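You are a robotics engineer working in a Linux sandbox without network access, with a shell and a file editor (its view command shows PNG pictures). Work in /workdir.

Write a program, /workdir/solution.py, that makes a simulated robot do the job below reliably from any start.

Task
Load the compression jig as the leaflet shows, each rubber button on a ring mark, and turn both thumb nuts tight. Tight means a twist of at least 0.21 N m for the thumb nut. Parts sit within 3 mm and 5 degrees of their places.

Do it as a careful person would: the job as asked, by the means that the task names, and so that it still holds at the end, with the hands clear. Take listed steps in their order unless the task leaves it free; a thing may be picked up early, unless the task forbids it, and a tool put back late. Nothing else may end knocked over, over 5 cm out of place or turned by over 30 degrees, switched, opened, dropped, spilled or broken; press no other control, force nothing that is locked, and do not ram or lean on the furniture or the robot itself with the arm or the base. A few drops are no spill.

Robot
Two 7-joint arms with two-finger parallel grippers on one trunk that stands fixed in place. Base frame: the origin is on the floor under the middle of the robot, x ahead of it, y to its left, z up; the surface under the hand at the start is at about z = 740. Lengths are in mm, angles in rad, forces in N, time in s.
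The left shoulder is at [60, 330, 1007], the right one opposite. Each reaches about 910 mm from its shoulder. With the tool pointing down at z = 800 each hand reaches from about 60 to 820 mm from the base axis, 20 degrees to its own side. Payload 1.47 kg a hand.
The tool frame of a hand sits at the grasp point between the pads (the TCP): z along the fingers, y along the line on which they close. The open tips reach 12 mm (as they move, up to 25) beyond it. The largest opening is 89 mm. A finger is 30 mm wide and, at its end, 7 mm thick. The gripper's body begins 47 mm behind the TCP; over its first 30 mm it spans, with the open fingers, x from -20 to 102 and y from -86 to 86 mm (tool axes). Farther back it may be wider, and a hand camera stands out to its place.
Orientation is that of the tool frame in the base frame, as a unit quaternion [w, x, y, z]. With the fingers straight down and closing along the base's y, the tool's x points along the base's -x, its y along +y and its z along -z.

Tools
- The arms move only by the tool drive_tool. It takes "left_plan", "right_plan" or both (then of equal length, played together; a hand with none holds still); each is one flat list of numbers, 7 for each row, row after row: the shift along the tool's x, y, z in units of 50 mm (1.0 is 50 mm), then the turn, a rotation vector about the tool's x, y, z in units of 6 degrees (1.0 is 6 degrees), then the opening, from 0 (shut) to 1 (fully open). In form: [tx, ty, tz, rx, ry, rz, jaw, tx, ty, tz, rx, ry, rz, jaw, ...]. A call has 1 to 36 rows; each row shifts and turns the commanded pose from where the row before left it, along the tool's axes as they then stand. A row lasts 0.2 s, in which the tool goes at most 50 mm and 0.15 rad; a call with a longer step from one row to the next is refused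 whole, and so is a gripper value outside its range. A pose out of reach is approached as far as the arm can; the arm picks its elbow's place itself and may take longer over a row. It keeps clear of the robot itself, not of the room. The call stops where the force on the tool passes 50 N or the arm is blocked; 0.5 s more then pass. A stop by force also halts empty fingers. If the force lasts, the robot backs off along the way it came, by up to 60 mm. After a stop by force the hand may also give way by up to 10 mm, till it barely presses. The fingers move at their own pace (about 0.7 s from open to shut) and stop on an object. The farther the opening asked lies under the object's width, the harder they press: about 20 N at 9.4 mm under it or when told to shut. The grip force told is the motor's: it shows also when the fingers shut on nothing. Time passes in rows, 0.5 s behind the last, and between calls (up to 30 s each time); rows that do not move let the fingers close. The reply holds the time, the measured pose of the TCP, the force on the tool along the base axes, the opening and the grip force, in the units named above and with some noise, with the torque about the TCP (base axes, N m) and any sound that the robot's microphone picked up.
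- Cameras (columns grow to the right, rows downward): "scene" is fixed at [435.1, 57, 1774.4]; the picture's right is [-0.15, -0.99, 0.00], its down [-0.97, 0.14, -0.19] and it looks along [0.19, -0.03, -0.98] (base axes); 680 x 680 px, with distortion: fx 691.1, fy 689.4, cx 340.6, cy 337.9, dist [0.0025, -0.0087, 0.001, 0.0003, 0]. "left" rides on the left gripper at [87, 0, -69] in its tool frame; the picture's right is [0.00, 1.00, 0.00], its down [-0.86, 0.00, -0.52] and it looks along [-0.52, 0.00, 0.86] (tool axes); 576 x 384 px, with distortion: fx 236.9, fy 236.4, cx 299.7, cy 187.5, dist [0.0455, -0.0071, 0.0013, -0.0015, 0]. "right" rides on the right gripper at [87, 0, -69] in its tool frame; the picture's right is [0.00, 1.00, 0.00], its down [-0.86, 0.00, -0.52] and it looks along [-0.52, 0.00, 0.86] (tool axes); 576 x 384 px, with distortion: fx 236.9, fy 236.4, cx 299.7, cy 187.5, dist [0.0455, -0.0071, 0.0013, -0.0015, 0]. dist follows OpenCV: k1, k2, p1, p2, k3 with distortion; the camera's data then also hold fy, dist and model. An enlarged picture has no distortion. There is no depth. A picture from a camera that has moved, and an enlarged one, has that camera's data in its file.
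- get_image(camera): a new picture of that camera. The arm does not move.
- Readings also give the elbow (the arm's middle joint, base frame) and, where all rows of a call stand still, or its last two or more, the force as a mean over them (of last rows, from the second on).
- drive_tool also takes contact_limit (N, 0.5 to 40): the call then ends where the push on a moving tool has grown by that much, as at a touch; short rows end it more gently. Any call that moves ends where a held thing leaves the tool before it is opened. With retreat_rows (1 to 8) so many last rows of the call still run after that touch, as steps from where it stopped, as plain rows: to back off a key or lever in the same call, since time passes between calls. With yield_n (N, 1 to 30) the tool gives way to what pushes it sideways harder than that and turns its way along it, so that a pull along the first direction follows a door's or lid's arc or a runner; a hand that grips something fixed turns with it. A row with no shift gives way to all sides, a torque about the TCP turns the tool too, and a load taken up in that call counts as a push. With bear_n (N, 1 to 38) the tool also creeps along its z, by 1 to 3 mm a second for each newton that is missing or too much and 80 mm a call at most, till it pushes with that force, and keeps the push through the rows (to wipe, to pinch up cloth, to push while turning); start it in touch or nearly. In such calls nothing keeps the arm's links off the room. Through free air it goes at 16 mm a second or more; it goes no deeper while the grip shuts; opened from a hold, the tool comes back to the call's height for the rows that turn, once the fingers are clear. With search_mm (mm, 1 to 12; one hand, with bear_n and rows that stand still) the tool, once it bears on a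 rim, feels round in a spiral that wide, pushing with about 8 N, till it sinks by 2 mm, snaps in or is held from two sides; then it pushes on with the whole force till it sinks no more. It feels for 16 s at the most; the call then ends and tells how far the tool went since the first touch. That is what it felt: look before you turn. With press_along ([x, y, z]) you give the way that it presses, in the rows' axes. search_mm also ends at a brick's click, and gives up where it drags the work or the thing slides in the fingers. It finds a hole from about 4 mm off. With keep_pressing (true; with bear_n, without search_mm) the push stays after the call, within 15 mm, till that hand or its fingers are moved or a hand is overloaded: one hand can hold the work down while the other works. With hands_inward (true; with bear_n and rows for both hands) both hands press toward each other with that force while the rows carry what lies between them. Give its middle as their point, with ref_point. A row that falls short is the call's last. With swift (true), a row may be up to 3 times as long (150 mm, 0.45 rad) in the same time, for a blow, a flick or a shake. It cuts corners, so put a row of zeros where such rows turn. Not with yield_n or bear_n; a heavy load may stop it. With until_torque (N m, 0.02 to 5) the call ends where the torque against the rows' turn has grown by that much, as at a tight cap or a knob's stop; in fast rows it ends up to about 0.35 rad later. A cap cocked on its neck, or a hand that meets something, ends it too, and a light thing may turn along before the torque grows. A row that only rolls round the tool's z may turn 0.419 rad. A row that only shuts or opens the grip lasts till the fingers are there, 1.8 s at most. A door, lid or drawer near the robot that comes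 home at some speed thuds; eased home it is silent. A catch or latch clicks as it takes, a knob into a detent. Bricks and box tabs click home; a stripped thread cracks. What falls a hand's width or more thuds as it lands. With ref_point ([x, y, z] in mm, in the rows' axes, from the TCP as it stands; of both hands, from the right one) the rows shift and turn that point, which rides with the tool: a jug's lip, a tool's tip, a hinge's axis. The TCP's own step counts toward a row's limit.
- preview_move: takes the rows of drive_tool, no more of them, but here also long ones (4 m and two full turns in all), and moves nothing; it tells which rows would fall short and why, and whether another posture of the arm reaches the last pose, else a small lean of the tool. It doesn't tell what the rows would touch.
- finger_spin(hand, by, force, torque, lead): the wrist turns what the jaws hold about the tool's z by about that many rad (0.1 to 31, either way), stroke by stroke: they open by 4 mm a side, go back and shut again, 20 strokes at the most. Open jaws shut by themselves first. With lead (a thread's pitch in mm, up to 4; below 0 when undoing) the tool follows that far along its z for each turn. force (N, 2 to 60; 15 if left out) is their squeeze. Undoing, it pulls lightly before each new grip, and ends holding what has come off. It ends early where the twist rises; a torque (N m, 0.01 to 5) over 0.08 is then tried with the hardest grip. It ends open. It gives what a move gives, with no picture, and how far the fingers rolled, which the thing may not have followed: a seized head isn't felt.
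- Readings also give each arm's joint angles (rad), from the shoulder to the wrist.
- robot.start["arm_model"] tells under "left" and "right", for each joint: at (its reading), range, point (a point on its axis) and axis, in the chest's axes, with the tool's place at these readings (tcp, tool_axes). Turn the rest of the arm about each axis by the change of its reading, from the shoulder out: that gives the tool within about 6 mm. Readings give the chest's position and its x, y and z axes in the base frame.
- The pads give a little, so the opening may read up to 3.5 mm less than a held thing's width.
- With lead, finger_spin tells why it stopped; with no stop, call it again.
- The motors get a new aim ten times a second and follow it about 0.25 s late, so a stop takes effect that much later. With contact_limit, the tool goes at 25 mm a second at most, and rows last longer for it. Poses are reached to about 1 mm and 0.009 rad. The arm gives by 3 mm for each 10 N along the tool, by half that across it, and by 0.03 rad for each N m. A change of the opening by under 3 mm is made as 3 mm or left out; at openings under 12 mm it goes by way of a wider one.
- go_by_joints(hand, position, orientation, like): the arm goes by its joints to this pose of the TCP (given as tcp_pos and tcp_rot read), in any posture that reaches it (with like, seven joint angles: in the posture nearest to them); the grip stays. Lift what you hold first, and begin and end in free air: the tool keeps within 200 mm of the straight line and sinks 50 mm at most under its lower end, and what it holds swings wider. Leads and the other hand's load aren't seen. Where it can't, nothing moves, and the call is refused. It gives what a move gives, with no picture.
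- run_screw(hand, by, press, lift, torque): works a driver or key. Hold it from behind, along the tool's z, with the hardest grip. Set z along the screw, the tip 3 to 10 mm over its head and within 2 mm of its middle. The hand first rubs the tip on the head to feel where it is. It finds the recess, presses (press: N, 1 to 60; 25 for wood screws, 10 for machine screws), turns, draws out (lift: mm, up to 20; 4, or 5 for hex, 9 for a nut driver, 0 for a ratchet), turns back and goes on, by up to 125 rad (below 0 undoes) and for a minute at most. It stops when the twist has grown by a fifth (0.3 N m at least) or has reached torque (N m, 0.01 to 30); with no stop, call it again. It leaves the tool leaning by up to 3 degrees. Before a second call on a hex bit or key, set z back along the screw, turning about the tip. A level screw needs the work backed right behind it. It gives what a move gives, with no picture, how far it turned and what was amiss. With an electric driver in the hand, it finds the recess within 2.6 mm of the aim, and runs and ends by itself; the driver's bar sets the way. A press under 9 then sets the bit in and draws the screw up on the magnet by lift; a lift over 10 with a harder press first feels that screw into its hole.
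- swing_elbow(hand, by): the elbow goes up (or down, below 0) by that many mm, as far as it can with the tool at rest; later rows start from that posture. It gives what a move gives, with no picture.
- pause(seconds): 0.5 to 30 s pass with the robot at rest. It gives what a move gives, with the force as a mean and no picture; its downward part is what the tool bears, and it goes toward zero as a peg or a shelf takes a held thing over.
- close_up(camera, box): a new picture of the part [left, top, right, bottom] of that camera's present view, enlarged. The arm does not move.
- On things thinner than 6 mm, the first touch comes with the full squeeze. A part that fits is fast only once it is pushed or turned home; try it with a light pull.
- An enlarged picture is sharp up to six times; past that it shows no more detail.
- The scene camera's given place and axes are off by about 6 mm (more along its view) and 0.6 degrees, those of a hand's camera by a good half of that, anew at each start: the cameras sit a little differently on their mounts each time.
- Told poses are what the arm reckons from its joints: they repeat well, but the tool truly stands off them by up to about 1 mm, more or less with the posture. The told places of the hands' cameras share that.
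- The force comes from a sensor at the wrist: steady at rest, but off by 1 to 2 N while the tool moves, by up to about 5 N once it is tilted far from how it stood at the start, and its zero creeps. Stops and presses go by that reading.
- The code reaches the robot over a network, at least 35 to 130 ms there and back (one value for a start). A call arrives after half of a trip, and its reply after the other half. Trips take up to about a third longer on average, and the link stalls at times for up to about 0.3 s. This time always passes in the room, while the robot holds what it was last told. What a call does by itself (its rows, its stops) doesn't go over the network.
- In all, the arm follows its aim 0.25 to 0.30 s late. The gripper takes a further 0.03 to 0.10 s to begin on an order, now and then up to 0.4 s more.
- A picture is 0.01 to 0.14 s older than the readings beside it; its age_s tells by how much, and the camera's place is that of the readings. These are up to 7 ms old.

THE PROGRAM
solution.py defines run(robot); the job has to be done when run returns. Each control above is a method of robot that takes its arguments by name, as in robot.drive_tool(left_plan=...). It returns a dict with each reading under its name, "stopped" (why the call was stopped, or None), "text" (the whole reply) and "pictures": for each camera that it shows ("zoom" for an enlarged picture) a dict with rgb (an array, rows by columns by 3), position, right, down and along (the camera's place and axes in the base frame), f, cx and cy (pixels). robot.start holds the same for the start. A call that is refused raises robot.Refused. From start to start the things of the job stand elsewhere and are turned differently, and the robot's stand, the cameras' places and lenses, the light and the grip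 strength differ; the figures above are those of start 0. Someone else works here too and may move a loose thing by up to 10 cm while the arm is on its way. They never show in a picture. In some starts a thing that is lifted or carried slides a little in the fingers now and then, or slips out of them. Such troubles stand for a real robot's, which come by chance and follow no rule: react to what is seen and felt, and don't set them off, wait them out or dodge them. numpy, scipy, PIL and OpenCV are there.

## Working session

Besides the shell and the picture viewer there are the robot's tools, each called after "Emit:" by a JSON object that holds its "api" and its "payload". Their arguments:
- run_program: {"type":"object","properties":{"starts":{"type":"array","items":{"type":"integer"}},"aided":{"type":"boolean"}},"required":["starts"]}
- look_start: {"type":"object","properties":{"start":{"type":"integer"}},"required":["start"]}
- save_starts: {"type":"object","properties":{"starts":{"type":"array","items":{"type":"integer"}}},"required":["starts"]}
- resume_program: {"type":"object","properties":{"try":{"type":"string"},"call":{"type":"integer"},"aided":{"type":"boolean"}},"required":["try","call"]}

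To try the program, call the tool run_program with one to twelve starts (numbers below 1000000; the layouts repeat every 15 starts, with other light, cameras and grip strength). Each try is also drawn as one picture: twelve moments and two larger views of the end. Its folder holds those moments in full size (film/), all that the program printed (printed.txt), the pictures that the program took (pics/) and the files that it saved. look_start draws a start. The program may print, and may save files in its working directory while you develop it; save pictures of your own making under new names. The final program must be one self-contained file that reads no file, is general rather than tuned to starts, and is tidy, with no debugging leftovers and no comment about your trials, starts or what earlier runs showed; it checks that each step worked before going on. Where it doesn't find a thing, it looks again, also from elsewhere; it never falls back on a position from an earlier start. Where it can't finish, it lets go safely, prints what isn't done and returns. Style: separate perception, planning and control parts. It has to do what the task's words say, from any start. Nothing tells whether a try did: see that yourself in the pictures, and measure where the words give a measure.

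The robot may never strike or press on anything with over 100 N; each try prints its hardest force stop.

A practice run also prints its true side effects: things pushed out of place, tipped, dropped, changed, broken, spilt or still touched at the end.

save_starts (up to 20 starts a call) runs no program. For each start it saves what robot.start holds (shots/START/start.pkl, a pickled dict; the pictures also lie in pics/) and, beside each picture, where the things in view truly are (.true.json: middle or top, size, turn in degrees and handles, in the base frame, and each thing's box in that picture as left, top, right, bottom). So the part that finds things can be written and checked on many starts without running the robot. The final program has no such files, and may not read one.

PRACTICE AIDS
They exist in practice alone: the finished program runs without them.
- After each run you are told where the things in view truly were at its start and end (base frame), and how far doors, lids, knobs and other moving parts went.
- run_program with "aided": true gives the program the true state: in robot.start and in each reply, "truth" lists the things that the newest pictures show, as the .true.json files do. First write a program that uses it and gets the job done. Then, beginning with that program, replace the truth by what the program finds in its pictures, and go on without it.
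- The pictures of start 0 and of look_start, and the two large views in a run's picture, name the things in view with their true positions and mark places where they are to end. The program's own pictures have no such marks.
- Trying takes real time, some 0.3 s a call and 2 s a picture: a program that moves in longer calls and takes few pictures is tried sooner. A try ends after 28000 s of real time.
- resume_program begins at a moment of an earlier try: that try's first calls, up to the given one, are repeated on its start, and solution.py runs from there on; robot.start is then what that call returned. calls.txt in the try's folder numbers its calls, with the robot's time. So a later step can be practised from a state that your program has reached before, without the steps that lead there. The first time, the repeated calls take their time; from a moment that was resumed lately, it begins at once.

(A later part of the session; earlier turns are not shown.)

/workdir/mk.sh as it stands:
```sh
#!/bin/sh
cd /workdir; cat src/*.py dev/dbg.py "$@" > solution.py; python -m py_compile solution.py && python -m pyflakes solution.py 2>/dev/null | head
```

```bash
cd /workdir && ./mk.sh; cat dev/dbg.py; cat dev/lg.sh; cat dev/tr.py; cat dev/off.py
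```

```text
# ---- practice-only logging ----
import pickle as _pk, time as _time
np.set_printoptions(precision=2,suppress=True,linewidth=200)
_TR=[];_LOG=[];_N=[0];_F=open('log.txt','w');_T=[0]
def _p(*a): print(*a,file=_F,flush=True)
_print=print
def _both(*a): _print('#%d'%_N[0],*a);_p('!!',*a)
_call0=Link.call
def _call(self,name,**a):
    r=_call0(self,name,**a);_N[0]+=1
    if r.get('truth'): _TR.append((_N[0],name,r['truth']))
    if 'left_tcp_pos' in r and name not in('get_image','close_up'):
        sides=[k[:-5] for k in a if k.endswith('_plan')] or ([a['hand']] if 'hand' in a else ['left','right'])
        extra={k[:50]:str(v)[:230] for k,v in r.items() if k not in('text','pictures','truth','arm_model','time') and v is not None and not k.startswith(('left_','right_','chest')) and 'joints allow' not in k and not k.startswith('stopped in')}
        for h in sides:
            n=len(a.get(h+'_plan',[]))//7
            _p('  #%d %s %s t%.0f n%d'%(_N[0],name[:5],h[0],r['time'],n),np.array(r[h+'_tcp_pos']),'F',r[h+'_force'],'T',r[h+'_wrist_torque'],'w',r[h+'_gripper_width'],r[h+'_finger_force'],'j4,7',r[h+'_joint angles'][2],r[h+'_joint angles'][6],{k:v for k,v in a.items() if not k.endswith('_plan')} or '',extra or '')
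    return r
Link.call=_call
_look0=Hand.view
def _look(self,*a,**k):
    v=_look0(self,*a,**k)
    _LOG.append(dict(n=_N[0],side=self.side,rgb=np.nan_to_num(v.rgb).astype(np.uint8),white=self.white,told=(v.told.p,v.told.R),focal=v.focal,centre=v.centre,dist=v.dist,mount=self.mount,tool=(self.pose.p,self.pose.R),width=self.width,args=[]))
    _p('  #%d look %s f%.0f'%(_N[0],self.side[0],v.focal[0]))
    return v
Hand.view=_look
def _plain(x):
    if isinstance(x,Pose): return ('Pose',x.p,x.R)
    if isinstance(x,Thing): return ('Thing',x.kind,x.pose.p,x.pose.R)
    if isinstance(x,Grid): return ('Grid',np.array(x.middle),x.half,x.step)
    if isinstance(x,tuple) and x and isinstance(x[0],Circle): return ('Circles',[(c.along,c.radius,c.look) for c in x])
    return x
_depth=[0]
def _spy(name,show):
    f=globals()[name]
    def g(*a,**k):
        _depth[0]+=1
        try: r=f(*a,**k)
        finally: _depth[0]-=1
        if not _depth[0]:
            _p('    =',name,*show(a,r))
            if _LOG and isinstance(a[0],View) and not isinstance(a[0],Mosaic): _LOG[-1]['args'].append((name,[_plain(x) for x in a[1:]]))
        return r
    globals()[name]=g
def _d(g,p): return (g.inverse()@p).p,np.degrees(turn_vector(g.R.T@p.R))
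def _ts(ts): return ' '.join('%s(%.0f,%.0f)%.2f'%(t.kind[:3],*t.p[:2],t.score) for t in ts)
def _m(m): return [None] if not m else ['%s %s(%d,%d)>(%d,%d) l%d h%d/%d d%d r%.1f/%.1f'%(m.side[0],m.thing.kind,*m.thing.p[:2],*m.goal.p[:2],m.lean,m.take.heading,m.put.heading,m.take.draw,m.take.room,m.put.room)]
_spy('locate_marks',lambda a,r:(r[0].p,*_d(a[1],r[0]),'q%.2f'%r[1]))
_spy('locate_round_part',lambda a,r:(a[1],r[0].p,*_d(a[2],r[0]),'q%.2f'%r[1]))
_spy('locate_jig',lambda a,r:(r[0].p,'%.1f'%r[0].yaw,*_d(a[1],r[0]),'q%.2f'%r[1]))
_spy('locate_held_part',lambda a,r:(a[1].kind,r[0].p,*_d(a[1].pose,r[0]),'q%.2f'%r[1]))
_spy('locate_plate',lambda a,r:(r[0].p,*_d(a[1],r[0]),'q%.2f'%r[1]))
_spy('locate_stud',lambda a,r:(r[0],r[0]-a[1],'q%.2f'%r[1]))
_spy('spacer_score',lambda a,r:('q%.2f'%r,))
_spy('find_kind',lambda a,r:(_ts(r),))
_spy('find_round_parts',lambda a,r:(_ts(r),))
_spy('survey_bench',lambda a,r:(_ts(r.things),))
_spy('calibrate_mount',lambda a,r:(r[0][:3],r[0][3:]*1000,r[1].p,r[1].yaw,r[2]))
_spy('plan_filling',lambda a,r:_m(r));_spy('plan_aside',lambda a,r:_m(r));_spy('plan_drag',lambda a,r:(r,))
_JOB=[]
_init0=Job.__init__
def _init(self,robot): _init0(self,robot);_JOB.append(self)
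Job.__init__=_init
_run0=run
def run(robot):
    global print
    t=_time.time()
    def print(*a,**k):
        if k: _print(*a,**k)
        else: _both(*a)
    try: _run0(robot)
    finally:
        _pk.dump(_LOG,open('log.pkl','wb'));_pk.dump(_TR,open('truth.pkl','wb'));_print('real %.0f s, cpu %.0f s'%(_time.time()-t,_time.process_time()))
#!/bin/bash
# lg.sh RUN from to [width]
awk -v a=$2 -v b=$3 '{ if (match($0,/^  #[0-9]+/)) n=substr($0,4,RLENGTH-3)+0; if (n>=a && n<=b) print }' /workdir/runs/$1/log.txt | sed -E "s/ T \[[^]]*\]//; s/ j4,7 [-0-9.]+ [-0-9.]+//; s/\{'contact_limit': ([0-9.]+)\}/cl\1/; s/drive //; s/ t[0-9]+ / /; s/\{'stopped': .stopped in row ([0-9]+)[^:]*: (.{25}).*/STOP\1 \2/; s/locate_//; s/  +/ /g; s/\[0. 0. 0.\] //; s/\[ /[/g" | cut -c1-${4:-170}
import pickle,sys,numpy as np
run,a,b,word=sys.argv[1],int(sys.argv[2]),int(sys.argv[3]),sys.argv[4]
T=pickle.load(open(f'/workdir/runs/{run}/truth.pkl','rb'))
last=[]
for n,name,t in T:
    if a<=n<=b:
        now=[(x['name'],tuple(x['centre']),x['yaw'],x['tilt']) for x in t if word in x['name']]
        new=[x for x in now if not any(x[0]==y[0] and np.abs(np.subtract(x[1],y[1])).max()<0.9 and x[3]==y[3] for y in last)]
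        if new: print(n,name[:5],' | '.join('%s %s y%d t%s'%(x[0][-6:],list(x[1]),x[2],x[3]) for x in new))
        last=now+[y for y in last if not new]
import pickle,glob,json,sys,time
from PIL import Image
exec(compile(''.join(open(f).read() for f in sorted(glob.glob('/workdir/src/*.py'))),'sol','exec'))
np.set_printoptions(precision=2,suppress=True,linewidth=200)
def load(run,hide=True):
    out={}
    for l in pickle.load(open(f'/workdir/runs/{run}/log.pkl','rb')):
        v=View.__new__(View);v.rgb=l['rgb'].astype(np.float32);h,w=v.rgb.shape[:2]
        if 'hid' in l: v.rgb[np.unpackbits(l['hid']).reshape(h,w)>0]=np.nan
        v.told=Pose(*l['told']);v.focal=l['focal'];v.centre=l['centre'];v.dist=l['dist'];v.mount=l['mount'];v.stand_at(v.told)
        v.tool=Pose(*l['tool']);v.width=l['width'];v.side=l['side'];v.mount=l['mount'];v.white=l.get('white');v.args=l['args'];out[l['n']]=v
        if 'hid' not in l and hide: v.hide(finger_solids(v.tool,v.width,1.2))
    return out
def img(v):
    im=v.rgb.copy();im[np.isnan(im[...,0])]=(60,0,90);return im.astype(np.uint8)
def draw(im,v,pts,col=(255,0,0)):
    for u in v.project(pts): cv2.circle(im,(int(u[0]*16),int(u[1]*16)),8,col,-1,cv2.LINE_AA,4)
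def sheet(ims,cols=3,name='a',w=500):
    ims=[cv2.resize(i,(w,int(w*i.shape[0]/i.shape[1])),interpolation=cv2.INTER_AREA) for i in ims]
    h=max(i.shape[0] for i in ims);ims=[np.pad(i,((0,h-i.shape[0]),(0,0),(0,0))) for i in ims]
    while len(ims)%cols: ims.append(ims[0]*0)
    Image.fromarray(np.vstack([np.hstack(ims[k:k+cols]) for k in range(0,len(ims),cols)])).save(f'/workdir/pics/{name}.png')
def label(im,t): cv2.putText(im,str(t),(4,20),0,.6,(255,255,0),2);return im

def unplain(x):
    if isinstance(x,tuple) and x and isinstance(x[0],str):
        if x[0]=='Pose': return Pose(x[1],x[2])
        if x[0]=='Thing': return Thing(x[1],Pose(x[2],x[3]))
        if x[0]=='Grid': return Grid(*x[1:])
        if x[0]=='Circles': return tuple(Circle(*c) for c in x[1])
    return x
```

Emit:
{"api": "run_program", "payload": {"starts": [4005,4011,4022,4023,4024,4029,4031,4034], "aided": true}}

```text
start 4005: the program ran to its end; ended at 1148 s after 438 calls; force stops 0; side effects: none; picture: runs/025_start4005/film.png
truly, at the start (base frame, mm): jig base middle [758.0, -15.0, 785.0], turned -90.0 degrees; rubber button middle [619.0, -176.0, 746.0], turned -78.0 degrees; rubber button middle [570.0, -150.0, 746.0], turned -88.0 degrees; rubber button middle [862.0, -234.0, 746.0], turned -67.0 degrees; spacer ring middle [534.0, 44.0, 745.0], turned -93.0 degrees; spacer ring middle [620.0, 90.0, 745.0], turned -91.0 degrees; steel plate middle [581.0, 238.0, 758.0], turned -95.0 degrees; rubber button middle [704.0, -238.0, 746.0], turned -66.0 degrees; rubber button middle [751.0, -325.0, 746.0], turned -79.0 degrees; rubber button middle [755.0, -161.0, 746.0], turned -61.0 degrees; spacer ring middle [529.0, -21.0, 745.0], turned -92.0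 degrees; spacer ring middle [583.0, 11.0, 745.0], turned -107.0 degrees; steel plate middle [660.0, 231.0, 758.0], turned -95.0 degrees; rubber button middle [527.0, -200.0, 746.0], turned -74.0 degrees; rubber button middle [701.0, -185.0, 746.0], turned -96.0 degrees; rubber button middle [771.0, -276.0, 746.0], turned -91.0 degrees
truly, at the end (base frame, mm): jig base middle [718.0, 0.0, 785.0], turned -88.0 degrees; steel plate middle [718.0, -1.0, 812.0], turned -88.0 degrees; steel plate middle [718.0, 0.0, 792.0], turned -88.0 degrees; steel plate middle [717.0, 0.0, 772.0], turned -88.0 degrees; thumb nut middle [720.0, -72.0, 824.0], turned 161.0 degrees; thumb nut middle [716.0, 72.0, 825.0], turned -25.0 degrees; locking pin middle [600.0, -460.0, 748.0], turned -90.0 degrees; locking pin middle [600.0, -515.0, 748.0], turned -90.0 degrees; support anvil middle [713.0, -478.0, 771.0], turned -90.0 degrees; loading beam middle [588.0, -720.0, 755.0], turned -90.0 degrees; plate rest middle [660.0, 231.0, 747.0], turned -95.0 degrees; support anvil middle [713.0, -542.0, 771.0], turned -90.0 degrees
real 1576 s, cpu 25 s

start 4011: the program ran to its end; ended at 738 s after 404 calls; force stops 14, the hardest at 77 N; side effects: cs plate is still touched; cs nut is still touched; picture: runs/025_start4011/film.png
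truly, at the start (base frame, mm): jig base middle [758.0, -15.0, 785.0], turned -90.0 degrees; rubber button middle [606.0, -165.0, 746.0], turned -103.0 degrees; rubber button middle [553.0, -204.0, 746.0], turned -90.0 degrees; rubber button middle [816.0, -202.0, 746.0], turned -91.0 degrees; spacer ring middle [553.0, 113.0, 745.0], turned -65.0 degrees; spacer ring middle [674.0, -7.0, 745.0], turned -97.0 degrees; steel plate middle [623.0, 236.0, 758.0], turned -97.0 degrees; rubber button middle [639.0, -224.0, 746.0], turned -85.0 degrees; rubber button middle [703.0, -243.0, 746.0], turned -89.0 degrees; rubber button middle [755.0, -191.0, 746.0], turned -92.0 degrees; spacer ring middle [631.0, 65.0, 745.0], turned -106.0 degrees; spacer ring middle [692.0, 88.0, 745.0], turned -92.0 degrees; steel plate middle [702.0, 226.0, 758.0], turned -97.0 degrees; rubber button middle [689.0, -342.0, 746.0], turned -90.0 degrees; rubber button middle [691.0, -159.0, 746.0], turned -91.0 degrees; rubber button middle [769.0, -268.0, 746.0], turned -98.0 degrees
truly, at the end (base frame, mm): jig base middle [682.0, -52.0, 785.0], turned -57.0 degrees; spacer ring middle [643.0, 8.0, 800.0], turned -32.0 degrees; steel plate middle [683.0, -52.0, 813.0], turned -57.0 degrees; steel plate middle [682.0, -51.0, 772.0], turned -57.0 degrees; steel plate middle [683.0, -52.0, 792.0], turned -57.0 degrees; thumb nut middle [556.0, -105.0, 748.0], turned -79.0 degrees; thumb nut middle [643.0, 8.0, 835.0], turned -56.0 degrees; plate rest middle [702.0, 226.0, 747.0], turned -97.0 degrees; locking pin middle [600.0, -460.0, 748.0], turned -90.0 degrees; leaflet middle [971.0, -32.0, 873.0], turned -90.0 degrees; locking pin middle [600.0, -515.0, 748.0], turned -90.0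 degrees; loading beam middle [588.0, -720.0, 755.0], turned -90.0 degrees
#55 Setback: the left hand did not get to its place
#392 Setback: the left hand did not get to its place
#393 Setback: the left hand did not get to its place
#394 Setback: the left hand did not get to its place
#395 Setback: the left hand did not get to its place
#396 Setback: the left hand did not get to its place
#397 Setback: the left hand did not get to its place
#398 Setback: the left hand did not get to its place
#399 Setback: the left hand did not get to its place
#400 Setback: the left hand did not get to its place
#401 Setback: the left hand did not get to its place
#404 Not done: the nuts are not tight; parts not in the jig: 2 nut
real 729 s, cpu 29 s

start 4022: the program ran to its end; ended at 1209 s after 459 calls; force stops 0; side effects: none; picture: runs/025_start4022/film.png
truly, at the start (base frame, mm): jig base middle [758.0, -15.0, 785.0], turned -90.0 degrees; rubber button middle [583.0, -69.0, 746.0], turned -63.0 degrees; rubber button middle [820.0, -284.0, 746.0], turned -75.0 degrees; rubber button middle [781.0, -336.0, 746.0], turned -68.0 degrees; spacer ring middle [682.0, 78.0, 745.0], turned -72.0 degrees; spacer ring middle [688.0, -34.0, 745.0], turned -80.0 degrees; steel plate middle [569.0, 245.0, 758.0], turned -98.0 degrees; rubber button middle [634.0, -215.0, 746.0], turned -96.0 degrees; rubber button middle [570.0, -225.0, 746.0], turned -109.0 degrees; rubber button middle [678.0, -111.0, 746.0], turned -91.0 degrees; spacer ring middle [598.0, 97.0, 745.0], turned -97.0 degrees; spacer ring middle [636.0, 36.0, 745.0], turned -102.0 degrees; steel plate middle [648.0, 233.0, 758.0], turned -98.0 degrees; rubber button middle [711.0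, -363.0, 746.0], turned -96.0 degrees; rubber button middle [752.0, -188.0, 746.0], turned -54.0 degrees; rubber button middle [744.0, -268.0, 746.0], turned -83.0 degrees
truly, at the end (base frame, mm): jig base middle [720.0, -1.0, 785.0], turned -90.0 degrees; spacer ring middle [720.0, 72.0, 761.0], turned -71.0 degrees; spacer ring middle [720.0, -72.0, 761.0], turned -71.0 degrees; steel plate middle [721.0, -1.0, 812.0], turned -90.0 degrees; spacer ring middle [720.0, 71.0, 781.0], turned -95.0 degrees; spacer ring middle [720.0, -72.0, 781.0], turned -117.0 degrees; steel plate middle [720.0, -1.0, 792.0], turned -90.0 degrees; spacer ring middle [720.0, 71.0, 801.0], turned -89.0 degrees; spacer ring middle [720.0, -72.0, 801.0], turned -91.0 degrees; steel plate middle [720.0, 0.0, 772.0], turned -90.0 degrees; thumb nut middle [720.0, -73.0, 824.0], turned 120.0 degrees; thumb nut middle [720.0, 71.0, 825.0], turned 11.0 degrees; locking pin middle [600.0, -460.0, 748.0], turned -90.0 degrees; locking pin middle [600.0, -515.0, 748.0], turned -90.0 degrees; support anvil middle [713.0, -478.0, 771.0], turned -90.0 degrees; loading beam middle [588.0, -720.0, 755.0], turned -90.0 degrees
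#111 Setback: the jaws did not close on the black part
real 1542 s, cpu 31 s

start 4023: the program ran to its end; ended at 1245 s after 466 calls; force stops 0; side effects: none; picture: runs/025_start4023/film.png
truly, at the start (base frame, mm): jig base middle [758.0, -15.0, 785.0], turned -90.0 degrees; rubber button middle [534.0, -107.0, 746.0], turned -76.0 degrees; rubber button middle [675.0, -242.0, 746.0], turned -65.0 degrees; rubber button middle [878.0, -248.0, 746.0], turned -86.0 degrees; spacer ring middle [678.0, 82.0, 745.0], turned -101.0 degrees; spacer ring middle [681.0, 16.0, 745.0], turned -86.0 degrees; steel plate middle [583.0, 249.0, 758.0], turned -99.0 degrees; rubber button middle [543.0, -233.0, 746.0], turned -92.0 degrees; rubber button middle [692.0, -326.0, 746.0], turned -88.0 degrees; rubber button middle [834.0, -196.0, 746.0], turned -76.0 degrees; spacer ring middle [589.0, 59.0, 745.0], turned -113.0 degrees; spacer ring middle [636.0, 14.0, 745.0], turned -112.0 degrees; steel plate middle [662.0, 237.0, 758.0], turned -99.0 degrees; rubber button middle [624.0, -340.0, 746.0], turned -110.0 degrees; rubber button middle [732.0, -146.0, 746.0], turned -94.0 degrees; rubber button middle [774.0, -257.0, 746.0], turned -95.0 degrees
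truly, at the end (base frame, mm): jig base middle [720.0, -2.0, 785.0], turned -90.0 degrees; steel plate middle [720.0, -2.0, 812.0], turned -90.0 degrees; steel plate middle [719.0, -1.0, 792.0], turned -90.0 degrees; steel plate middle [720.0, -1.0, 772.0], turned -89.0 degrees; thumb nut middle [719.0, 70.0, 825.0], turned -51.0 degrees; thumb nut middle [720.0, -74.0, 824.0], turned -176.0 degrees; locking pin middle [600.0, -460.0, 748.0], turned -90.0 degrees; locking pin middle [600.0, -515.0, 748.0], turned -90.0 degrees; support anvil middle [713.0, -478.0, 771.0], turned -90.0 degrees; loading beam middle [588.0, -720.0, 755.0], turned -90.0 degrees; plate rest middle [662.0, 237.0, 747.0], turned -99.0 degrees; support anvil middle [713.0, -542.0, 771.0], turned -90.0 degrees
real 1662 s, cpu 26 s

start 4024: the program ran to its end; ended at 1405 s after 697 calls; force stops 0; side effects: none; picture: runs/025_start4024/film.png
truly, at the start (base frame, mm): jig base middle [758.0, -15.0, 785.0], turned -90.0 degrees; rubber button middle [592.0, -194.0, 746.0], turned -93.0 degrees; rubber button middle [665.0, -241.0, 746.0], turned -90.0 degrees; rubber button middle [794.0, -347.0, 746.0], turned -121.0 degrees; spacer ring middle [674.0, 47.0, 745.0], turned -84.0 degrees; spacer ring middle [592.0, 64.0, 745.0], turned -87.0 degrees; steel plate middle [600.0, 223.0, 758.0], turned -82.0 degrees; rubber button middle [641.0, -188.0, 746.0], turned -103.0 degrees; rubber button middle [563.0, -269.0, 746.0], turned -125.0 degrees; rubber button middle [769.0, -184.0, 746.0], turned -80.0 degrees; spacer ring middle [540.0, 13.0, 745.0], turned -80.0 degrees; spacer ring middle [635.0, -1.0, 745.0], turned -88.0 degrees; steel plate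 middle [679.0, 233.0, 758.0], turned -82.0 degrees; rubber button middle [717.0, -368.0, 746.0], turned -109.0 degrees; rubber button middle [700.0, -170.0, 746.0], turned -97.0 degrees; rubber button middle [769.0, -257.0, 746.0], turned -108.0 degrees
truly, at the end (base frame, mm): jig base middle [719.0, -1.0, 785.0], turned -89.0 degrees; rubber button middle [719.0, -39.0, 762.0], turned -167.0 degrees; steel plate middle [720.0, 0.0, 813.0], turned -89.0 degrees; steel plate middle [720.0, 0.0, 772.0], turned -89.0 degrees; steel plate middle [720.0, 0.0, 793.0], turned -89.0 degrees; thumb nut middle [717.0, 71.0, 829.0], turned -176.0 degrees; thumb nut middle [542.0, -81.0, 748.0], turned 128.0 degrees; locking pin middle [600.0, -460.0, 748.0], turned -90.0 degrees; locking pin middle [600.0, -515.0, 748.0], turned -90.0 degrees; support anvil middle [713.0, -478.0, 771.0], turned -90.0 degrees; loading beam middle [588.0, -720.0, 755.0], turned -90.0 degrees; plate rest middle [679.0, 233.0, 747.0], turned -82.0 degrees
#388 Setback: the nut part is no longer where it was
#451 Setback: no nut part can be brought to the jig
#470 Setback: the nut part has left the right hand
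#503 Setback: the nut does not go over its stud
#522 Setback: the nut part is no longer where it was
#557 Setback: the nut does not go over its stud
#576 Setback: the nut part is no longer where it was
#593 Setback: the nut part is no longer where it was
#628 Setback: the nut does not go over its stud
#696 Setback: no nut part can be brought to the jig
#697 Not done: the nuts are not tight; parts not in the jig: 1 nut
real 1615 s, cpu 60 s

start 4029: the program ran to its end; ended at 1124 s after 434 calls; force stops 0; side effects: none; picture: runs/025_start4029/film.png
truly, at the start (base frame, mm): jig base middle [758.0, -15.0, 785.0], turned -90.0 degrees; rubber button middle [571.0, -190.0, 746.0], turned -86.0 degrees; rubber button middle [674.0, -238.0, 746.0], turned -97.0 degrees; rubber button middle [782.0, -329.0, 746.0], turned -109.0 degrees; spacer ring middle [680.0, -42.0, 745.0], turned -102.0 degrees; spacer ring middle [678.0, 24.0, 745.0], turned -90.0 degrees; steel plate middle [559.0, 199.0, 758.0], turned -87.0 degrees; rubber button middle [616.0, -254.0, 746.0], turned -97.0 degrees; rubber button middle [683.0, -300.0, 746.0], turned -57.0 degrees; rubber button middle [740.0, -177.0, 746.0], turned -66.0 degrees; spacer ring middle [536.0, 2.0, 745.0], turned -118.0 degrees; spacer ring middle [599.0, 62.0, 745.0], turned -66.0 degrees; steel plate middle [639.0, 204.0, 758.0], turned -87.0 degrees; rubber button middle [699.0, -359.0, 746.0], turned -111.0 degrees; rubber button middle [665.0, -189.0, 746.0], turned -105.0 degrees; rubber button middle [792.0, -178.0, 746.0], turned -107.0 degrees
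truly, at the end (base frame, mm): jig base middle [720.0, -3.0, 785.0], turned -90.0 degrees; steel plate middle [721.0, -2.0, 813.0], turned -90.0 degrees; steel plate middle [719.0, -4.0, 792.0], turned -90.0 degrees; rubber button middle [707.0, 36.0, 803.0], turned -23.0 degrees; steel plate middle [720.0, -3.0, 772.0], turned -90.0 degrees; thumb nut middle [720.0, 69.0, 826.0], turned -64.0 degrees; thumb nut middle [720.0, -75.0, 825.0], turned -146.0 degrees; locking pin middle [600.0, -460.0, 748.0], turned -90.0 degrees; locking pin middle [600.0, -515.0, 748.0], turned -90.0 degrees; support anvil middle [713.0, -478.0, 771.0], turned -90.0 degrees; loading beam middle [588.0, -720.0, 755.0], turned -90.0 degrees; plate rest middle [639.0, 204.0, 747.0], turned -87.0 degrees
#341 Setback: the nut part is no longer where it was
real 1643 s, cpu 28 s

start 4031: the program ran to its end; ended at 1340 s after 525 calls; force stops 0; side effects: none; picture: runs/025_start4031/film.png
truly, at the start (base frame, mm): jig base middle [758.0, -15.0, 785.0], turned -90.0 degrees; rubber button middle [636.0, -190.0, 746.0], turned -62.0 degrees; rubber button middle [707.0, -251.0, 746.0], turned -97.0 degrees; rubber button middle [762.0, -340.0, 746.0], turned -66.0 degrees; spacer ring middle [682.0, -53.0, 745.0], turned -86.0 degrees; spacer ring middle [680.0, 67.0, 745.0], turned -111.0 degrees; steel plate middle [545.0, 191.0, 758.0], turned -90.0 degrees; rubber button middle [569.0, -217.0, 746.0], turned -101.0 degrees; rubber button middle [681.0, -353.0, 746.0], turned -111.0 degrees; rubber button middle [738.0, -167.0, 746.0], turned -104.0 degrees; spacer ring middle [552.0, 8.0, 745.0], turned -123.0 degrees; spacer ring middle [672.0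, 8.0, 745.0], turned -104.0 degrees; steel plate middle [625.0, 191.0, 758.0], turned -90.0 degrees; rubber button middle [586.0, -294.0, 746.0], turned -79.0 degrees; rubber button middle [687.0, -199.0, 746.0], turned -90.0 degrees; rubber button middle [790.0, -263.0, 746.0], turned -86.0 degrees
truly, at the end (base frame, mm): jig base middle [693.0, -19.0, 785.0], turned -104.0 degrees; spacer ring middle [675.0, -88.0, 761.0], turned -119.0 degrees; steel plate middle [693.0, -19.0, 813.0], turned -104.0 degrees; steel plate middle [693.0, -18.0, 792.0], turned -104.0 degrees; steel plate middle [693.0, -18.0, 772.0], turned -104.0 degrees; thumb nut middle [710.0, 51.0, 826.0], turned 166.0 degrees; thumb nut middle [675.0, -88.0, 825.0], turned -165.0 degrees; locking pin middle [600.0, -460.0, 748.0], turned -90.0 degrees; locking pin middle [600.0, -515.0, 748.0], turned -90.0 degrees; support anvil middle [713.0, -478.0, 771.0], turned -90.0 degrees; plate rest middle [625.0, 191.0, 747.0], turned -90.0 degrees; loading beam middle [588.0, -720.0, 755.0], turned -90.0 degrees
#401 Setback: the right hand did not get to its place
#402 Setback: the right hand did not get to its place
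#414 Setback: the jig is no longer where it was
#423 Setback: the nut part is no longer where it was
real 1786 s, cpu 39 s

start 4034: the program ran to its end; ended at 895 s after 459 calls; force stops 0; side effects: none; picture: runs/025_start4034/film.png
truly, at the start (base frame, mm): jig base middle [758.0, -15.0, 785.0], turned -90.0 degrees; rubber button middle [642.0, -178.0, 746.0], turned -104.0 degrees; rubber button middle [698.0, -254.0, 746.0], turned -84.0 degrees; rubber button middle [853.0, -293.0, 746.0], turned -52.0 degrees; spacer ring middle [524.0, 47.0, 745.0], turned -112.0 degrees; spacer ring middle [657.0, 60.0, 745.0], turned -70.0 degrees; steel plate middle [578.0, 202.0, 758.0], turned -84.0 degrees; rubber button middle [572.0, -231.0, 746.0], turned -107.0 degrees; rubber button middle [747.0, -322.0, 746.0], turned -66.0 degrees; rubber button middle [750.0, -154.0, 746.0], turned -100.0 degrees; spacer ring middle [611.0, 70.0, 745.0], turned -103.0 degrees; spacer ring middle [687.0, -56.0, 745.0], turned -79.0 degrees; steel plate middle [658.0, 210.0, 758.0], turned -84.0 degrees; rubber button middle [641.0, -344.0, 746.0], turned -60.0 degrees; rubber button middle [694.0, -202.0, 746.0], turned -101.0 degrees; rubber button middle [749.0, -227.0, 746.0], turned -100.0 degrees
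truly, at the end (base frame, mm): jig base middle [719.0, 0.0, 785.0], turned -90.0 degrees; spacer ring middle [719.0, -72.0, 801.0], turned -132.0 degrees; spacer ring middle [720.0, 72.0, 761.0], turned -71.0 degrees; steel plate middle [578.0, 202.0, 758.0], turned -84.0 degrees; spacer ring middle [720.0, 72.0, 781.0], turned -93.0 degrees; steel plate middle [719.0, 0.0, 772.0], turned -90.0 degrees; rubber button middle [641.0, -344.0, 746.0], turned -60.0 degrees; rubber button middle [694.0, -202.0, 746.0], turned -101.0 degrees; rubber button middle [749.0, -227.0, 746.0], turned -100.0 degrees; spacer ring middle [537.0, -88.0, 751.0], turned -142.0 degrees; steel plate middle [719.0, 0.0, 793.0], turned -90.0 degrees; thumb nut middle [568.0, -144.0, 748.0], turned -95.0 degrees; thumb nut middle [634.0, -106.0, 748.0], turned -109.0 degrees; locking pin middle [600.0, -460.0, 748.0], turned -90.0 degrees; locking pin middle [600.0, -515.0, 748.0], turned -90.0 degrees; support anvil middle [713.0, -478.0, 771.0], turned -90.0 degrees
#246 Setback: the spacer part has left the right hand
#276 Setback: the spacer part is no longer where it was
#290 Setback: the spacer part is no longer where it was
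#318 Setback: no spacer part is in sight
#332 Setback: the spacer part is no longer where it was
#360 Setback: no spacer part is in sight
#374 Setback: the spacer part is no longer where it was
#402 Setback: no spacer part is in sight
#416 Setback: the spacer part is no longer where it was
#430 Setback: the spacer part is no longer where it was
#458 Setback: no spacer part is in sight
#459 Not done: the nuts are not tight; parts not in the jig: 3 green, 1 spacer, 2 nut, 1 plate
real 691 s, cpu 56 s
```

```bash
cd /workdir && dev/lg.sh 025_start4011 48 60 200; echo ...; dev/lg.sh 025_start4011 375 394 200; echo; dev/lg.sh 025_start4031 390 416 200
```

```text
 #48 l n4 [687.2 91.6 795.2] F [-0.3, -0.1, 0.1] w 22.8 28.2 
 #49 l n7 [727.2 69.7 873.7] F [0.0, 0.1, 0.2] w 22.8 27.8 
 #50 swing l n0 [727.1 69.8 873.8] F [-0.1, 0.1, 0.1] w 22.8 27.9 {'hand': 'left', 'by': 200.0} {'left hand out of reach, approached as far as the a': 'row 1'}
 #51 look l f806
 = held_part spacer [732.28 67.76 852.5 ] [0.04 0.04 0. ] q0.56
 = stud [758.98 57.57 829.5 ] [-0.52 0.34 0. ] q0.61
 #52 l n8 [754.4 59. 866. ] F [0.1, -0.1, -0.1] w 22.8 27.7 
 #53 l n8 [754.3 58.8 859.7] F [-0.1, 0.1, 0.0] w 22.8 27.6 cl4.0 STOP6 the force on the tool cha
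 #54 l n2 [749.4 59.8 786.8] F [1.2, -0.1, 2.3] w 22.8 28.2 {'bear_n': 5.0, 'search_mm': 4.0, 'press_along': [-0.46848955988434327, 0.004998449240127656, 0.8834548928975199]} STOP2 the force on the to
 #55 l n8 [748.9 58.9 786.8] F [-0.9, -0.1, 2.7] w 22.8 27.4 STOP1 the force on the tool pas
!! Setback: the left hand did not get to its place
 #56 l n12 [688.4 91.6 786.7] F [-0.3, 0.2, -0.3] w 22.8 27.4 {'stops so far': '2, the hardest at 50 N'}
 #57 swing l n0 [688.4 91.5 786.8] F [-0.3, 0.1, -0.1] w 22.8 27.8 {'hand': 'left', 'by': 200.0} {'left hand out of reach, approached as far as the a': 'row 1', 'stops so far': '2, the hardest at 50 N
 #58 l n9 [688.2 91.5 770.6] F [0.0, 0.1, -0.2] w 22.8 27.9 cl3.0 {'stops so far': '2, the hardest at 50 N'}
 #59 l n1 [688.2 91.5 770.7] F [-0.1, 0.0, 0.1] w 34.0 0.1 {'stops so far': '2, the hardest at 50 N'}
 #60 l n4 [688.2 90.9 796.9] F [0.0, 0.0, -0.1] w 34.0 0.0 {'stops so far': '2, the hardest at 50 N'}
...
 #375 l n5 [720.5 3.1 863.5] F [0.2, 0.0, -0.6] w 55.6 0.2 {'stops so far': '2, the hardest at 50 N'}
 #376 l n15 [674.7 -11.3 881.3] F [0.3, 0.0, -0.4] w 88.7 0.1 {'stops so far': '2, the hardest at 50 N'}
 #377 swing l n0 [674.9 -11.1 881.4] F [0.5, 0.0, -0.6] w 88.7 0.1 {'hand': 'left', 'by': 200.0} {'left hand out of reach, approached as far as the a': 'row 1', 'stops so far': '2, the hardest at 50 N
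 #378 look l f446
 = jig [719.75 -5.02 756. ] 91.3 [-0. 0.56 0. ] [0. 0. 0.03] q0.75
 = marks [720.7 -4.64 817.84] [0.36 -0.96 0.34] [0. 0. -0.02] q1.00
 = plan_filling l nut(634,-4)>(718,66) l0 h-20/-18 d0 r16.2/15.1
 #379 l n7 [633.8 -3.8 826.7] F [0.3, 0.0, -0.7] w 39.6 0.0 {'stops so far': '2, the hardest at 50 N'}
 #380 swing l n0 [633.9 -3.9 826.9] F [0.2, 0.0, -0.5] w 39.6 0.0 {'hand': 'left', 'by': 200.0} {'left hand out of reach, approached as far as the a': 'row 1', 'stops so far': '2, the hardest at 50 N'
 #381 look l f237
 = find_kind nut(635,-3)0.95
 = round_part nut [634.68 -2.57 757. ] [0.08 0.23 0. ] q0.94
 = find_round_parts nut(635,-3)0.95
 #382 l n5 [634.7 -2.9 790.1] F [0.5, 0.1, -0.8] w 39.6 0.1 {'stops so far': '2, the hardest at 50 N'}
 #383 l n9 [634.6 -2.9 767.8] F [0.3, -0.1, -0.8] w 39.6 0.1 cl4.0 {'stops so far': '2, the hardest at 50 N'}
 #384 l n1 [634.7 -2.7 769.1] F [0.4, 0.1, -0.4] w 29.6 28.0 {'stops so far': '2, the hardest at 50 N'}
 #385 l n4 [634.4 -3.2 792.7] F [0.2, 0.2, -1.3] w 29.6 27.6 {'stops so far': '2, the hardest at 50 N'}
 #386 l n9 [701.9 72.9 872.9] F [0.2, 0.0, -1.6] w 29.6 27.9 {'stops so far': '2, the hardest at 50 N'}
 #387 swing l n0 [701.9 72.9 872.5] F [0.2, 0.0, -1.6] w 29.6 27.6 {'hand': 'left', 'by': 200.0} {'left hand out of reach, approached as far as the a': 'row 1', 'stops so far': '2, the hardest at 50 N
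 #388 look l f744
 = held_part nut [701.66 73.08 860.4 ] [-0.23 0.11 0. ] q0.64
 = stud [717.6 67.38 829.5 ] [-0.55 0.42 0. ] q0.62
 #389 l n6 [717.6 66.6 864.7] F [0.2, -0.1, -1.3] w 29.6 28.5 {'stops so far': '2, the hardest at 50 N'}
 #390 l n15 [717.9 67.1 855.4] F [1.8, 0.0, -2.8] w 29.6 27.7 cl3.0 STOP11 the force on the tool cha
 #391 l n2 [715.8 68.2 854.6] F [1.6, 0.3, 3.5] w 28.4 27.9 {'bear_n': 5.0, 'search_mm': 4.0, 'press_along': [-0.001973790227736557, 0.00032829776607382896, 0.9999979981843533]} {'the left tool went s
 #392 l n4 [713.8 68. 854.7] F [5.5, -2.4, -15.3] w 28.4 27.9 {'stops so far': '2, the hardest at 50 N'}
!! Setback: the left hand did not get to its place
 #393 l n10 [648.7 7.1 841. ] F [-4.4, 3.7, -0.6] w 28.1 28.4 STOP10 the force on the tool pas
!! Setback: the left hand did not get to its place
 #394 l n5 [649. 7. 841.] F [-6.5, 4.5, 1.1] w 28.1 27.7 STOP4 the force on the tool pas
!! Setback: the left hand did not get to its place

 #390 look r f237
 = find_kind nut(537,-146)0.93
 = round_part nut [536.96 -145.6 757. ] [0.36 0.2 0. ] q0.93
 = find_round_parts nut(537,-146)0.95
 #391 r n5 [537.2 -145.8 790.8] F [0.4, 0.0, -0.1] w 38.4 0.1 
 #392 r n9 [537. -145.9 768.1] F [0.3, -0.1, -0.1] w 38.4 0.0 cl4.0 
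 #393 r n1 [537.2 -145.9 768.4] F [0.4, -0.2, 0.1] w 29.3 20.5 
 #394 r n4 [537.1 -145.4 792.8] F [0.6, 0.1, -0.5] w 29.3 20.8 
 #395 r n11 [701.3 -87.2 872.7] F [0.2, 0.2, -0.7] w 29.3 21.2 
 #396 swing r n0 [701.2 -87.1 872.6] F [0.2, 0.0, -0.8] w 29.3 20.4 {'hand': 'right', 'by': 200.0} {'right hand out of reach, approached as far as the ': 'row 1'}
 #397 look r f683
 = held_part nut [701.17 -86.81 861.2 ] [0.17 0.25 -0. ] q0.67
 = stud [717.83 -79.38 829.5 ] [-0.35 0.73 0. ] q0.72
 #398 r n6 [718.2 -79.4 863.4] F [0.2, 0.0, -0.8] w 29.3 20.6 
 #399 r n14 [718.1 -79.6 853.4] F [-0.7, -0.8, -1.3] w 29.3 20.7 cl3.0 STOP12 the force on the tool cha
 #400 r n2 [717.9 -79.4 852.6] F [12.8, 4.5, 1.5] w 28.3 20.7 {'bear_n': 5.0, 'search_mm': 4.0, 'press_along': [-0.0026646516862467596, 0.0035901833672161887, 0.9999900050574411]} {'the right tool wen
 #401 r n4 [712. -80.2 852.6] F [4.9, 1.5, -14.7] w 28.3 20.5 
!! Setback: the right hand did not get to its place
 #402 r n12 [539.2 -145.4 795.7] F [0.5, 0.0, -0.8] w 28.8 20.2 
!! Setback: the right hand did not get to its place
 #403 r n3 [537. -146. 783.8] F [0.4, 0.1, -0.8] w 28.8 21.3 
 #404 swing r n0 [537. -145.9 784. ] F [0.3, 0.1, -1.0] w 28.8 20.6 {'hand': 'right', 'by': 200.0} {'right hand out of reach, approached as far as the ': 'row 1'}
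 #405 r n8 [537.2 -145.5 768.8] F [0.5, 0.1, -0.9] w 28.8 20.6 cl3.0 
 #406 r n1 [537.2 -145.4 768.9] F [0.5, 0.1, 0.0] w 40.1 0.1 
 #407 r n4 [536.9 -145.7 794.3] F [0.2, 0.2, -0.6] w 40.1 0.0 
 #408 r n14 [330.1 -430.4 929.8] F [0.5, 0.0, -0.2] w 40.1 0.1 
 #409 l n18 [672.6 1. 882.1] F [0.9, -0.1, -0.2] w 88.8 0.1 
 #410 swing l n0 [672.6 1. 881.8] F [0.9, -0.2, -0.3] w 88.8 0.1 {'hand': 'left', 'by': 200.0} {'left hand out of reach, approached as far as the a': 'row 1'}
 #411 look l f446
 = jig [706.06 -1.21 756. ] 85.1 [6.19 11.62 0. ] [0. 0. -5.] q0.24
 #412 l n18 [330.3 430.3 930.4] F [1.0, -0.6, -0.4] w 88.8 0.0 
 = jig [685.73 -22.94 756. ] 78.1 [-15.5 31.99 0. ] [0. 0. -12.] q0.53
!! Setback: the jig is no longer where it was
 #415 r n17 [640. -20.3 880. ] F [0.5, 0.2, -0.2] w 88.3 0.0 
 #416 swing r n0 [640. -20.5 880.3] F [0.4, 0.2, 0.0] w 88.3 0.0 {'hand': 'right', 'by': 200.0} {'right hand out of reach, approached as far as the ': 'row 1'}
```

```bash
cd /workdir && grep -E "^  #(53|54|55) " runs/025_start4011/log.txt | cut -c1-900; grep -E "^  #(390|391|392) " runs/025_start4011/log.txt | cut -c1-900; grep -E "^  #(399|400|401) " runs/025_start4031/log.txt | cut -c1-900; python dev/tr.py 025_start4011 40 80 jig; python dev/tr.py 025_start4011 45 80 spacer; sed -n 52,58p runs/025_start4011/calls.txt | cut -c1-400
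```

```text
  #53 drive l t94 n8 [754.3  58.8 859.7] F [-0.1, 0.1, 0.0] T [0.02, 0.01, 0.0] w 22.8 27.6 j4,7 -0.164 -0.091 {'contact_limit': 4.0} {'stopped': "stopped in row 6 (left hand): the force on the tool changed by as much as was asked; the commanded pose now lies on the row's line, as far along as the tool got"}
  #54 drive l t104 n2 [749.4  59.8 786.8] F [1.2, -0.1, 2.3] T [0.05, 0.18, -0.01] w 22.8 28.2 j4,7 -0.122 -0.108 {'bear_n': 5.0, 'search_mm': 4.0, 'press_along': [-0.46848955988434327, 0.004998449240127656, 0.8834548928975199]} {'stopped': 'stopped in row 2 (left hand): the force on the tool passed its limit at 50 N (the readings are from after the stop); the commanded pose is now the measured one', 'the left tool went since the first touch': '[-4.5, 0.9, 0.1]', 'stops so far': '1, the hardest at 50 N'}
  #55 drive l t105 n8 [748.9  58.9 786.8] F [-0.9, -0.1, 2.7] T [0.05, 0.02, 0.03] w 22.8 27.4 j4,7 -0.122 -0.108  {'stopped': 'stopped in row 1 (left hand): the force on the tool passed its limit at 50 N (the readings are from after the stop); the commanded pose is now the measured one', 'stops so far': '2, the hardest at 50 N'}
  #390 drive l t703 n15 [717.9  67.1 855.4] F [1.8, 0.0, -2.8] T [0.04, 0.05, 0.0] w 29.6 27.7 j4,7 -0.162 0.002 {'contact_limit': 3.0} {'stopped': "stopped in row 11 (left hand): the force on the tool changed by as much as was asked; the commanded pose now lies on the row's line, as far along as the tool got", 'stops so far': '2, the hardest at 50 N'}
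  #391 drive l t720 n2 [715.8  68.2 854.6] F [1.6, 0.3, 3.5] T [-0.16, 0.11, 0.01] w 28.4 27.9 j4,7 -0.15 0.009 {'bear_n': 5.0, 'search_mm': 4.0, 'press_along': [-0.001973790227736557, 0.00032829776607382896, 0.9999979981843533]} {'the left tool went since the first touch': '[-2.1, 0.8, -0.7]', 'stops so far': '2, the hardest at 50 N'}
  #392 drive l t721 n4 [713.8  68.  854.7] F [5.5, -2.4, -15.3] T [-0.12, -0.08, 0.02] w 28.4 27.9 j4,7 -0.152 0.016  {'stops so far': '2, the hardest at 50 N'}
  #399 drive r t806 n14 [718.1 -79.6 853.4] F [-0.7, -0.8, -1.3] T [0.02, 0.05, 0.02] w 29.3 20.7 j4,7 0.333 0.119 {'contact_limit': 3.0} {'stopped': "stopped in row 12 (right hand): the force on the tool changed by as much as was asked; the commanded pose now lies on the row's line, as far along as the tool got"}
  #400 drive r t824 n2 [717.9 -79.4 852.6] F [12.8, 4.5, 1.5] T [0.05, -0.09, -0.03] w 28.3 20.7 j4,7 0.318 0.14 {'bear_n': 5.0, 'search_mm': 4.0, 'press_along': [-0.0026646516862467596, 0.0035901833672161887, 0.9999900050574411]} {'the right tool went since the first touch': '[-0.4, 0.1, -0.6]'}
  #401 drive r t825 n4 [712.  -80.2 852.6] F [4.9, 1.5, -14.7] T [0.11, -0.1, 0.0] w 28.3 20.5 j4,7 0.314 0.138  
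40 drive g base [758.0, -15.0, 785.0] y-90 t0
54 drive g base [756.0, -15.0, 785.0] y-89 t0
80 drive g base [755.0, -15.0, 785.0] y-88 t0
45 drive r ring [553.0, 113.0, 745.0] y-65 t0 | r ring [757.0, -87.0, 761.0] y-101 t0 | r ring [631.0, 65.0, 745.0] y-106 t0 | r ring [692.0, 88.0, 745.0] y-92 t0
47 drive r ring [692.0, 89.0, 745.0] y-92 t0
48 drive r ring [692.0, 89.0, 769.0] y-92 t0
49 drive r ring [732.0, 67.0, 848.0] y-93 t0
52 drive r ring [759.0, 57.0, 840.0] y-93 t0
53 drive r ring [759.0, 56.0, 834.0] y-93 t1
54 drive r ring [754.0, 57.0, 761.0] y-93 t0
55 drive r ring [754.0, 56.0, 761.0] y-93 t0
56 drive r ring [693.0, 89.0, 761.0] y-92 t0
58 drive r ring [693.0, 89.0, 745.0] y-92 t0
74 drive r ring [693.0, 89.0, 769.0] y-92 t1
75 drive r ring [725.0, 65.0, 848.0] y-90 t0
78 drive r ring [755.0, 57.0, 841.0] y-91 t0
79 drive r ring [755.0, 57.0, 834.0] y-91 t0
80 drive r ring [753.0, 57.0, 761.0] y-91 t1
52 92.2 s drive_tool
53 94.0 s drive_tool
54 104.5 s drive_tool
55 105.2 s drive_tool
56 108.2 s drive_tool
57 109.1 s swing_elbow
58 111.5 s drive_tool
```

```bash
cd /workdir && grep -h "search_mm" runs/025*/log.txt | sed -E "s/ T \[[^]]*\]//; s/ j4,7 [-0-9.]+ [-0-9.]+//; s/\{'bear_n[^}]*\}//" | cut -c1-420; grep -c "search_mm" runs/025*/log.txt
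```

```text
  #39 drive r t84 n2 [750.4 -90.8 787.1] F [0.3, 1.4, 1.1] w 22.8 26.9  {'stopped': 'stopped in row 2 (right hand): it sank and bears again, or is held from two sides; the commanded pose is now the measured one', 'the right tool went since the first touch': '[-1.5, -1.7, -0.5]'}
  #332 drive l t600 n2 [720.6   6.4 829.3] F [0.4, -0.5, -0.9] w 46.1 27.0  {'stopped': 'stopped in row 2 (left hand): it sank and bears again, or is held from two sides; the commanded pose is now the measured one', 'the left tool went since the first touch': '[1.0, 0.0, 0.0]'}
  #351 drive l t643 n2 [720.1  69.9 854.5] F [6.8, -2.2, 0.1] w 28.4 26.8  {'the left tool went since the first touch': '[-0.3, 0.0, -0.5]'}
  #358 drive l t656 n2 [716.1  70.5 854.4] F [-0.3, -0.1, 0.3] w 28.4 27.0  {'stopped': 'stopped in row 2 (left hand): it sank and bears again, or is held from two sides; the commanded pose is now the measured one', 'the left tool went since the first touch': '[-0.1, 0.1, 0.0]'}
  #381 drive r t806 n2 [720.7 -71.7 854.3] F [-0.6, 0.2, 0.7] w 28.7 26.8  {'stopped': 'stopped in row 2 (right hand): it sank and bears again, or is held from two sides; the commanded pose is now the measured one', 'the right tool went since the first touch': '[1.3, 0.4, -0.1]'}
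  #54 drive l t104 n2 [749.4  59.8 786.8] F [1.2, -0.1, 2.3] w 22.8 28.2  {'stopped': 'stopped in row 2 (left hand): the force on the tool passed its limit at 50 N (the readings are from after the stop); the commanded pose is now the measured one', 'the left tool went since the first touch': '[-4.5, 0.9, 0.1]', 'stops so far': '1, the hardest at 50 N'}
  #80 drive l t159 n2 [748.8  59.3 786.6] F [0.0, 0.0, -0.2] w 22.8 28.1  {'stopped': 'stopped in row 2 (left hand): it sank and bears again, or is held from two sides; the commanded pose is now the measured one', 'the left tool went since the first touch': '[-1.9, 0.3, 0.0]', 'stops so far': '2, the hardest at 50 N'}
  #391 drive l t720 n2 [715.8  68.2 854.6] F [1.6, 0.3, 3.5] w 28.4 27.9  {'the left tool went since the first touch': '[-2.1, 0.8, -0.7]', 'stops so far': '2, the hardest at 50 N'}
  #379 drive l t709 n2 [719.1  70.7 854.8] F [-1.4, 0.3, 1.2] w 28.4 27.5  {'stopped': 'stopped in row 2 (left hand): it sank and bears again, or is held from two sides; the commanded pose is now the measured one', 'the left tool went since the first touch': '[-0.1, 0.0, -0.1]'}
  #402 drive r t849 n2 [719.4 -73.3 853.6] F [-0.2, 0.2, 2.1] w 29.9 28.4  {'stopped': 'stopped in row 2 (right hand): it sank and bears again, or is held from two sides; the commanded pose is now the measured one', 'the right tool went since the first touch': '[-0.2, -0.1, -0.2]'}
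  #55 drive l t108 n2 [751.8  56.4 786.7] F [-0.2, -0.2, 1.9] w 23.2 28.0  {'stopped': 'stopped in row 2 (left hand): it sank and bears again, or is held from two sides; the commanded pose is now the measured one', 'the left tool went since the first touch': '[-2.3, 0.0, -0.1]'}
  #351 drive l t625 n2 [718.4  69.2 855.5] F [0.0, -0.6, 0.3] w 30.1 27.6  {'stopped': 'stopped in row 2 (left hand): it sank and bears again, or is held from two sides; the commanded pose is now the measured one', 'the left tool went since the first touch': '[-0.3, 0.0, 0.0]'}
  #374 drive r t769 n2 [720.  -73.6 853.7] F [1.2, 0.1, 0.8] w 30.1 27.9  {'stopped': 'stopped in row 2 (right hand): it sank and bears again, or is held from two sides; the commanded pose is now the measured one', 'the right tool went since the first touch': '[-0.3, -0.1, 0.0]'}
  #55 drive r t103 n2 [752.7  53.2 786. ] F [-0.2, -0.1, 0.5] w 22.7 20.9  {'stopped': 'stopped in row 2 (right hand): it sank and bears again, or is held from two sides; the commanded pose is now the measured one', 'the right tool went since the first touch': '[-1.0, -0.6, -28.3]'}
  #188 drive l t354 n2 [718.4  71.4 803.2] F [-0.1, 1.3, 1.4] w 23.7 20.6  {'stopped': 'stopped in row 2 (left hand): it sank and bears again, or is held from two sides; the commanded pose is now the measured one', 'the left tool went since the first touch': '[-1.9, 0.5, 0.3]'}
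  #368 drive l t674 n2 [720.1  69.8 855.5] F [5.1, -1.1, 3.5] w 28.5 21.4  {'the left tool went since the first touch': '[-0.1, 0.1, -0.5]'}
  #375 drive l t692 n2 [717.1  70.6 855.4] F [1.1, 0.1, 1.0] w 28.5 20.5  {'stopped': 'stopped in row 2 (left hand): it sank and bears again, or is held from two sides; the commanded pose is now the measured one', 'the left tool went since the first touch': '[-0.4, 0.4, -0.3]'}
  #495 drive r t1015 n2 [723.3 -72.3 845.2] F [-0.8, -0.9, 1.6] w 28.5 20.8  {'stopped': 'stopped in row 2 (right hand): it sank and bears again, or is held from two sides; the commanded pose is now the measured one', 'the right tool went since the first touch': '[0.2, -0.3, -0.6]'}
  #502 drive r t1032 n2 [723.5 -70.9 844.6] F [0.3, -0.6, 1.1] w 28.5 21.3  {'stopped': 'stopped in row 2 (right hand): it sank and bears again, or is held from two sides; the commanded pose is now the measured one', 'the right tool went since the first touch': '[0.8, 1.0, -0.4]'}
  #549 drive r t1124 n2 [723.1 -72.  849.4] F [0.6, 0.4, 0.8] w 28.5 21.5  {'stopped': 'stopped in row 2 (right hand): it sank and bears again, or is held from two sides; the commanded pose is now the measured one', 'the right tool went since the first touch': '[0.4, -0.1, -10.4]'}
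  #556 drive r t1135 n2 [723.1 -71.9 846.8] F [1.1, 0.5, 1.1] w 28.5 21.0  {'stopped': 'stopped in row 2 (right hand): it sank and bears again, or is held from two sides; the commanded pose is now the measured one', 'the right tool went since the first touch': '[-0.5, -0.3, -13.2]'}
  #620 drive r t1260 n2 [723.2 -72.  844.2] F [-0.4, -0.3, 1.0] w 29.4 20.7  {'stopped': 'stopped in row 2 (right hand): it sank and bears again, or is held from two sides; the commanded pose is now the measured one', 'the right tool went since the first touch': '[1.2, 0.3, -13.4]'}
  #627 drive r t1287 n2 [722.3 -73.  842.7] F [-3.0, 0.2, 6.4] w 28.5 21.0  {'the right tool went since the first touch': '[0.6, -0.2, -1.2]'}
  #55 drive r t108 n2 [751.7  55.8 786.4] F [0.2, 0.3, 0.1] w 23.8 28.1  {'stopped': 'stopped in row 2 (right hand): it sank and bears again, or is held from two sides; the commanded pose is now the measured one', 'the right tool went since the first touch': '[-1.2, -0.7, -73.2]'}
  #361 drive l t662 n2 [720.6  69.  855.5] F [1.0, -0.5, -0.1] w 29.9 27.7  {'stopped': 'stopped in row 2 (left hand): it sank and bears again, or is held from two sides; the commanded pose is now the measured one', 'the left tool went since the first touch': '[-0.2, 0.1, 0.0]'}
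  #384 drive r t813 n2 [718.6 -74.3 854.3] F [1.3, 0.8, -0.1] w 29.9 27.7  {'stopped': 'stopped in row 2 (right hand): it sank and bears again, or is held from two sides; the commanded pose is now the measured one', 'the right tool went since the first touch': '[-0.3, -0.1, -0.3]'}
  #377 drive l t674 n2 [715.7  64.7 855.6] F [-2.5, 0.7, 1.0] w 28.3 20.8  {'stopped': 'stopped in row 2 (left hand): it sank and bears again, or is held from two sides; the commanded pose is now the measured one', 'the left tool went since the first touch': '[-1.9, 0.6, -0.2]'}
  #400 drive r t824 n2 [717.9 -79.4 852.6] F [12.8, 4.5, 1.5] w 28.3 20.7  {'the right tool went since the first touch': '[-0.4, 0.1, -0.6]'}
  #447 drive r t931 n2 [679.  -87.8 852.7] F [1.8, -0.7, 4.7] w 28.3 21.1  {'the right tool went since the first touch': '[-0.1, 0.1, -0.8]'}
  #454 drive r t944 n2 [675.7 -87.6 852.5] F [1.3, 0.3, -0.1] w 28.3 20.9  {'stopped': 'stopped in row 2 (right hand): it sank and bears again, or is held from two sides; the commanded pose is now the measured one', 'the right tool went since the first touch': '[-0.3, -0.2, 0.0]'}
runs/025_start4005/log.txt:5
runs/025_start4011/log.txt:3
runs/025_start4022/log.txt:2
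runs/025_start4023/log.txt:3
runs/025_start4024/log.txt:10
runs/025_start4029/log.txt:3
runs/025_start4031/log.txt:4
runs/025_start4034/log.txt:0
```

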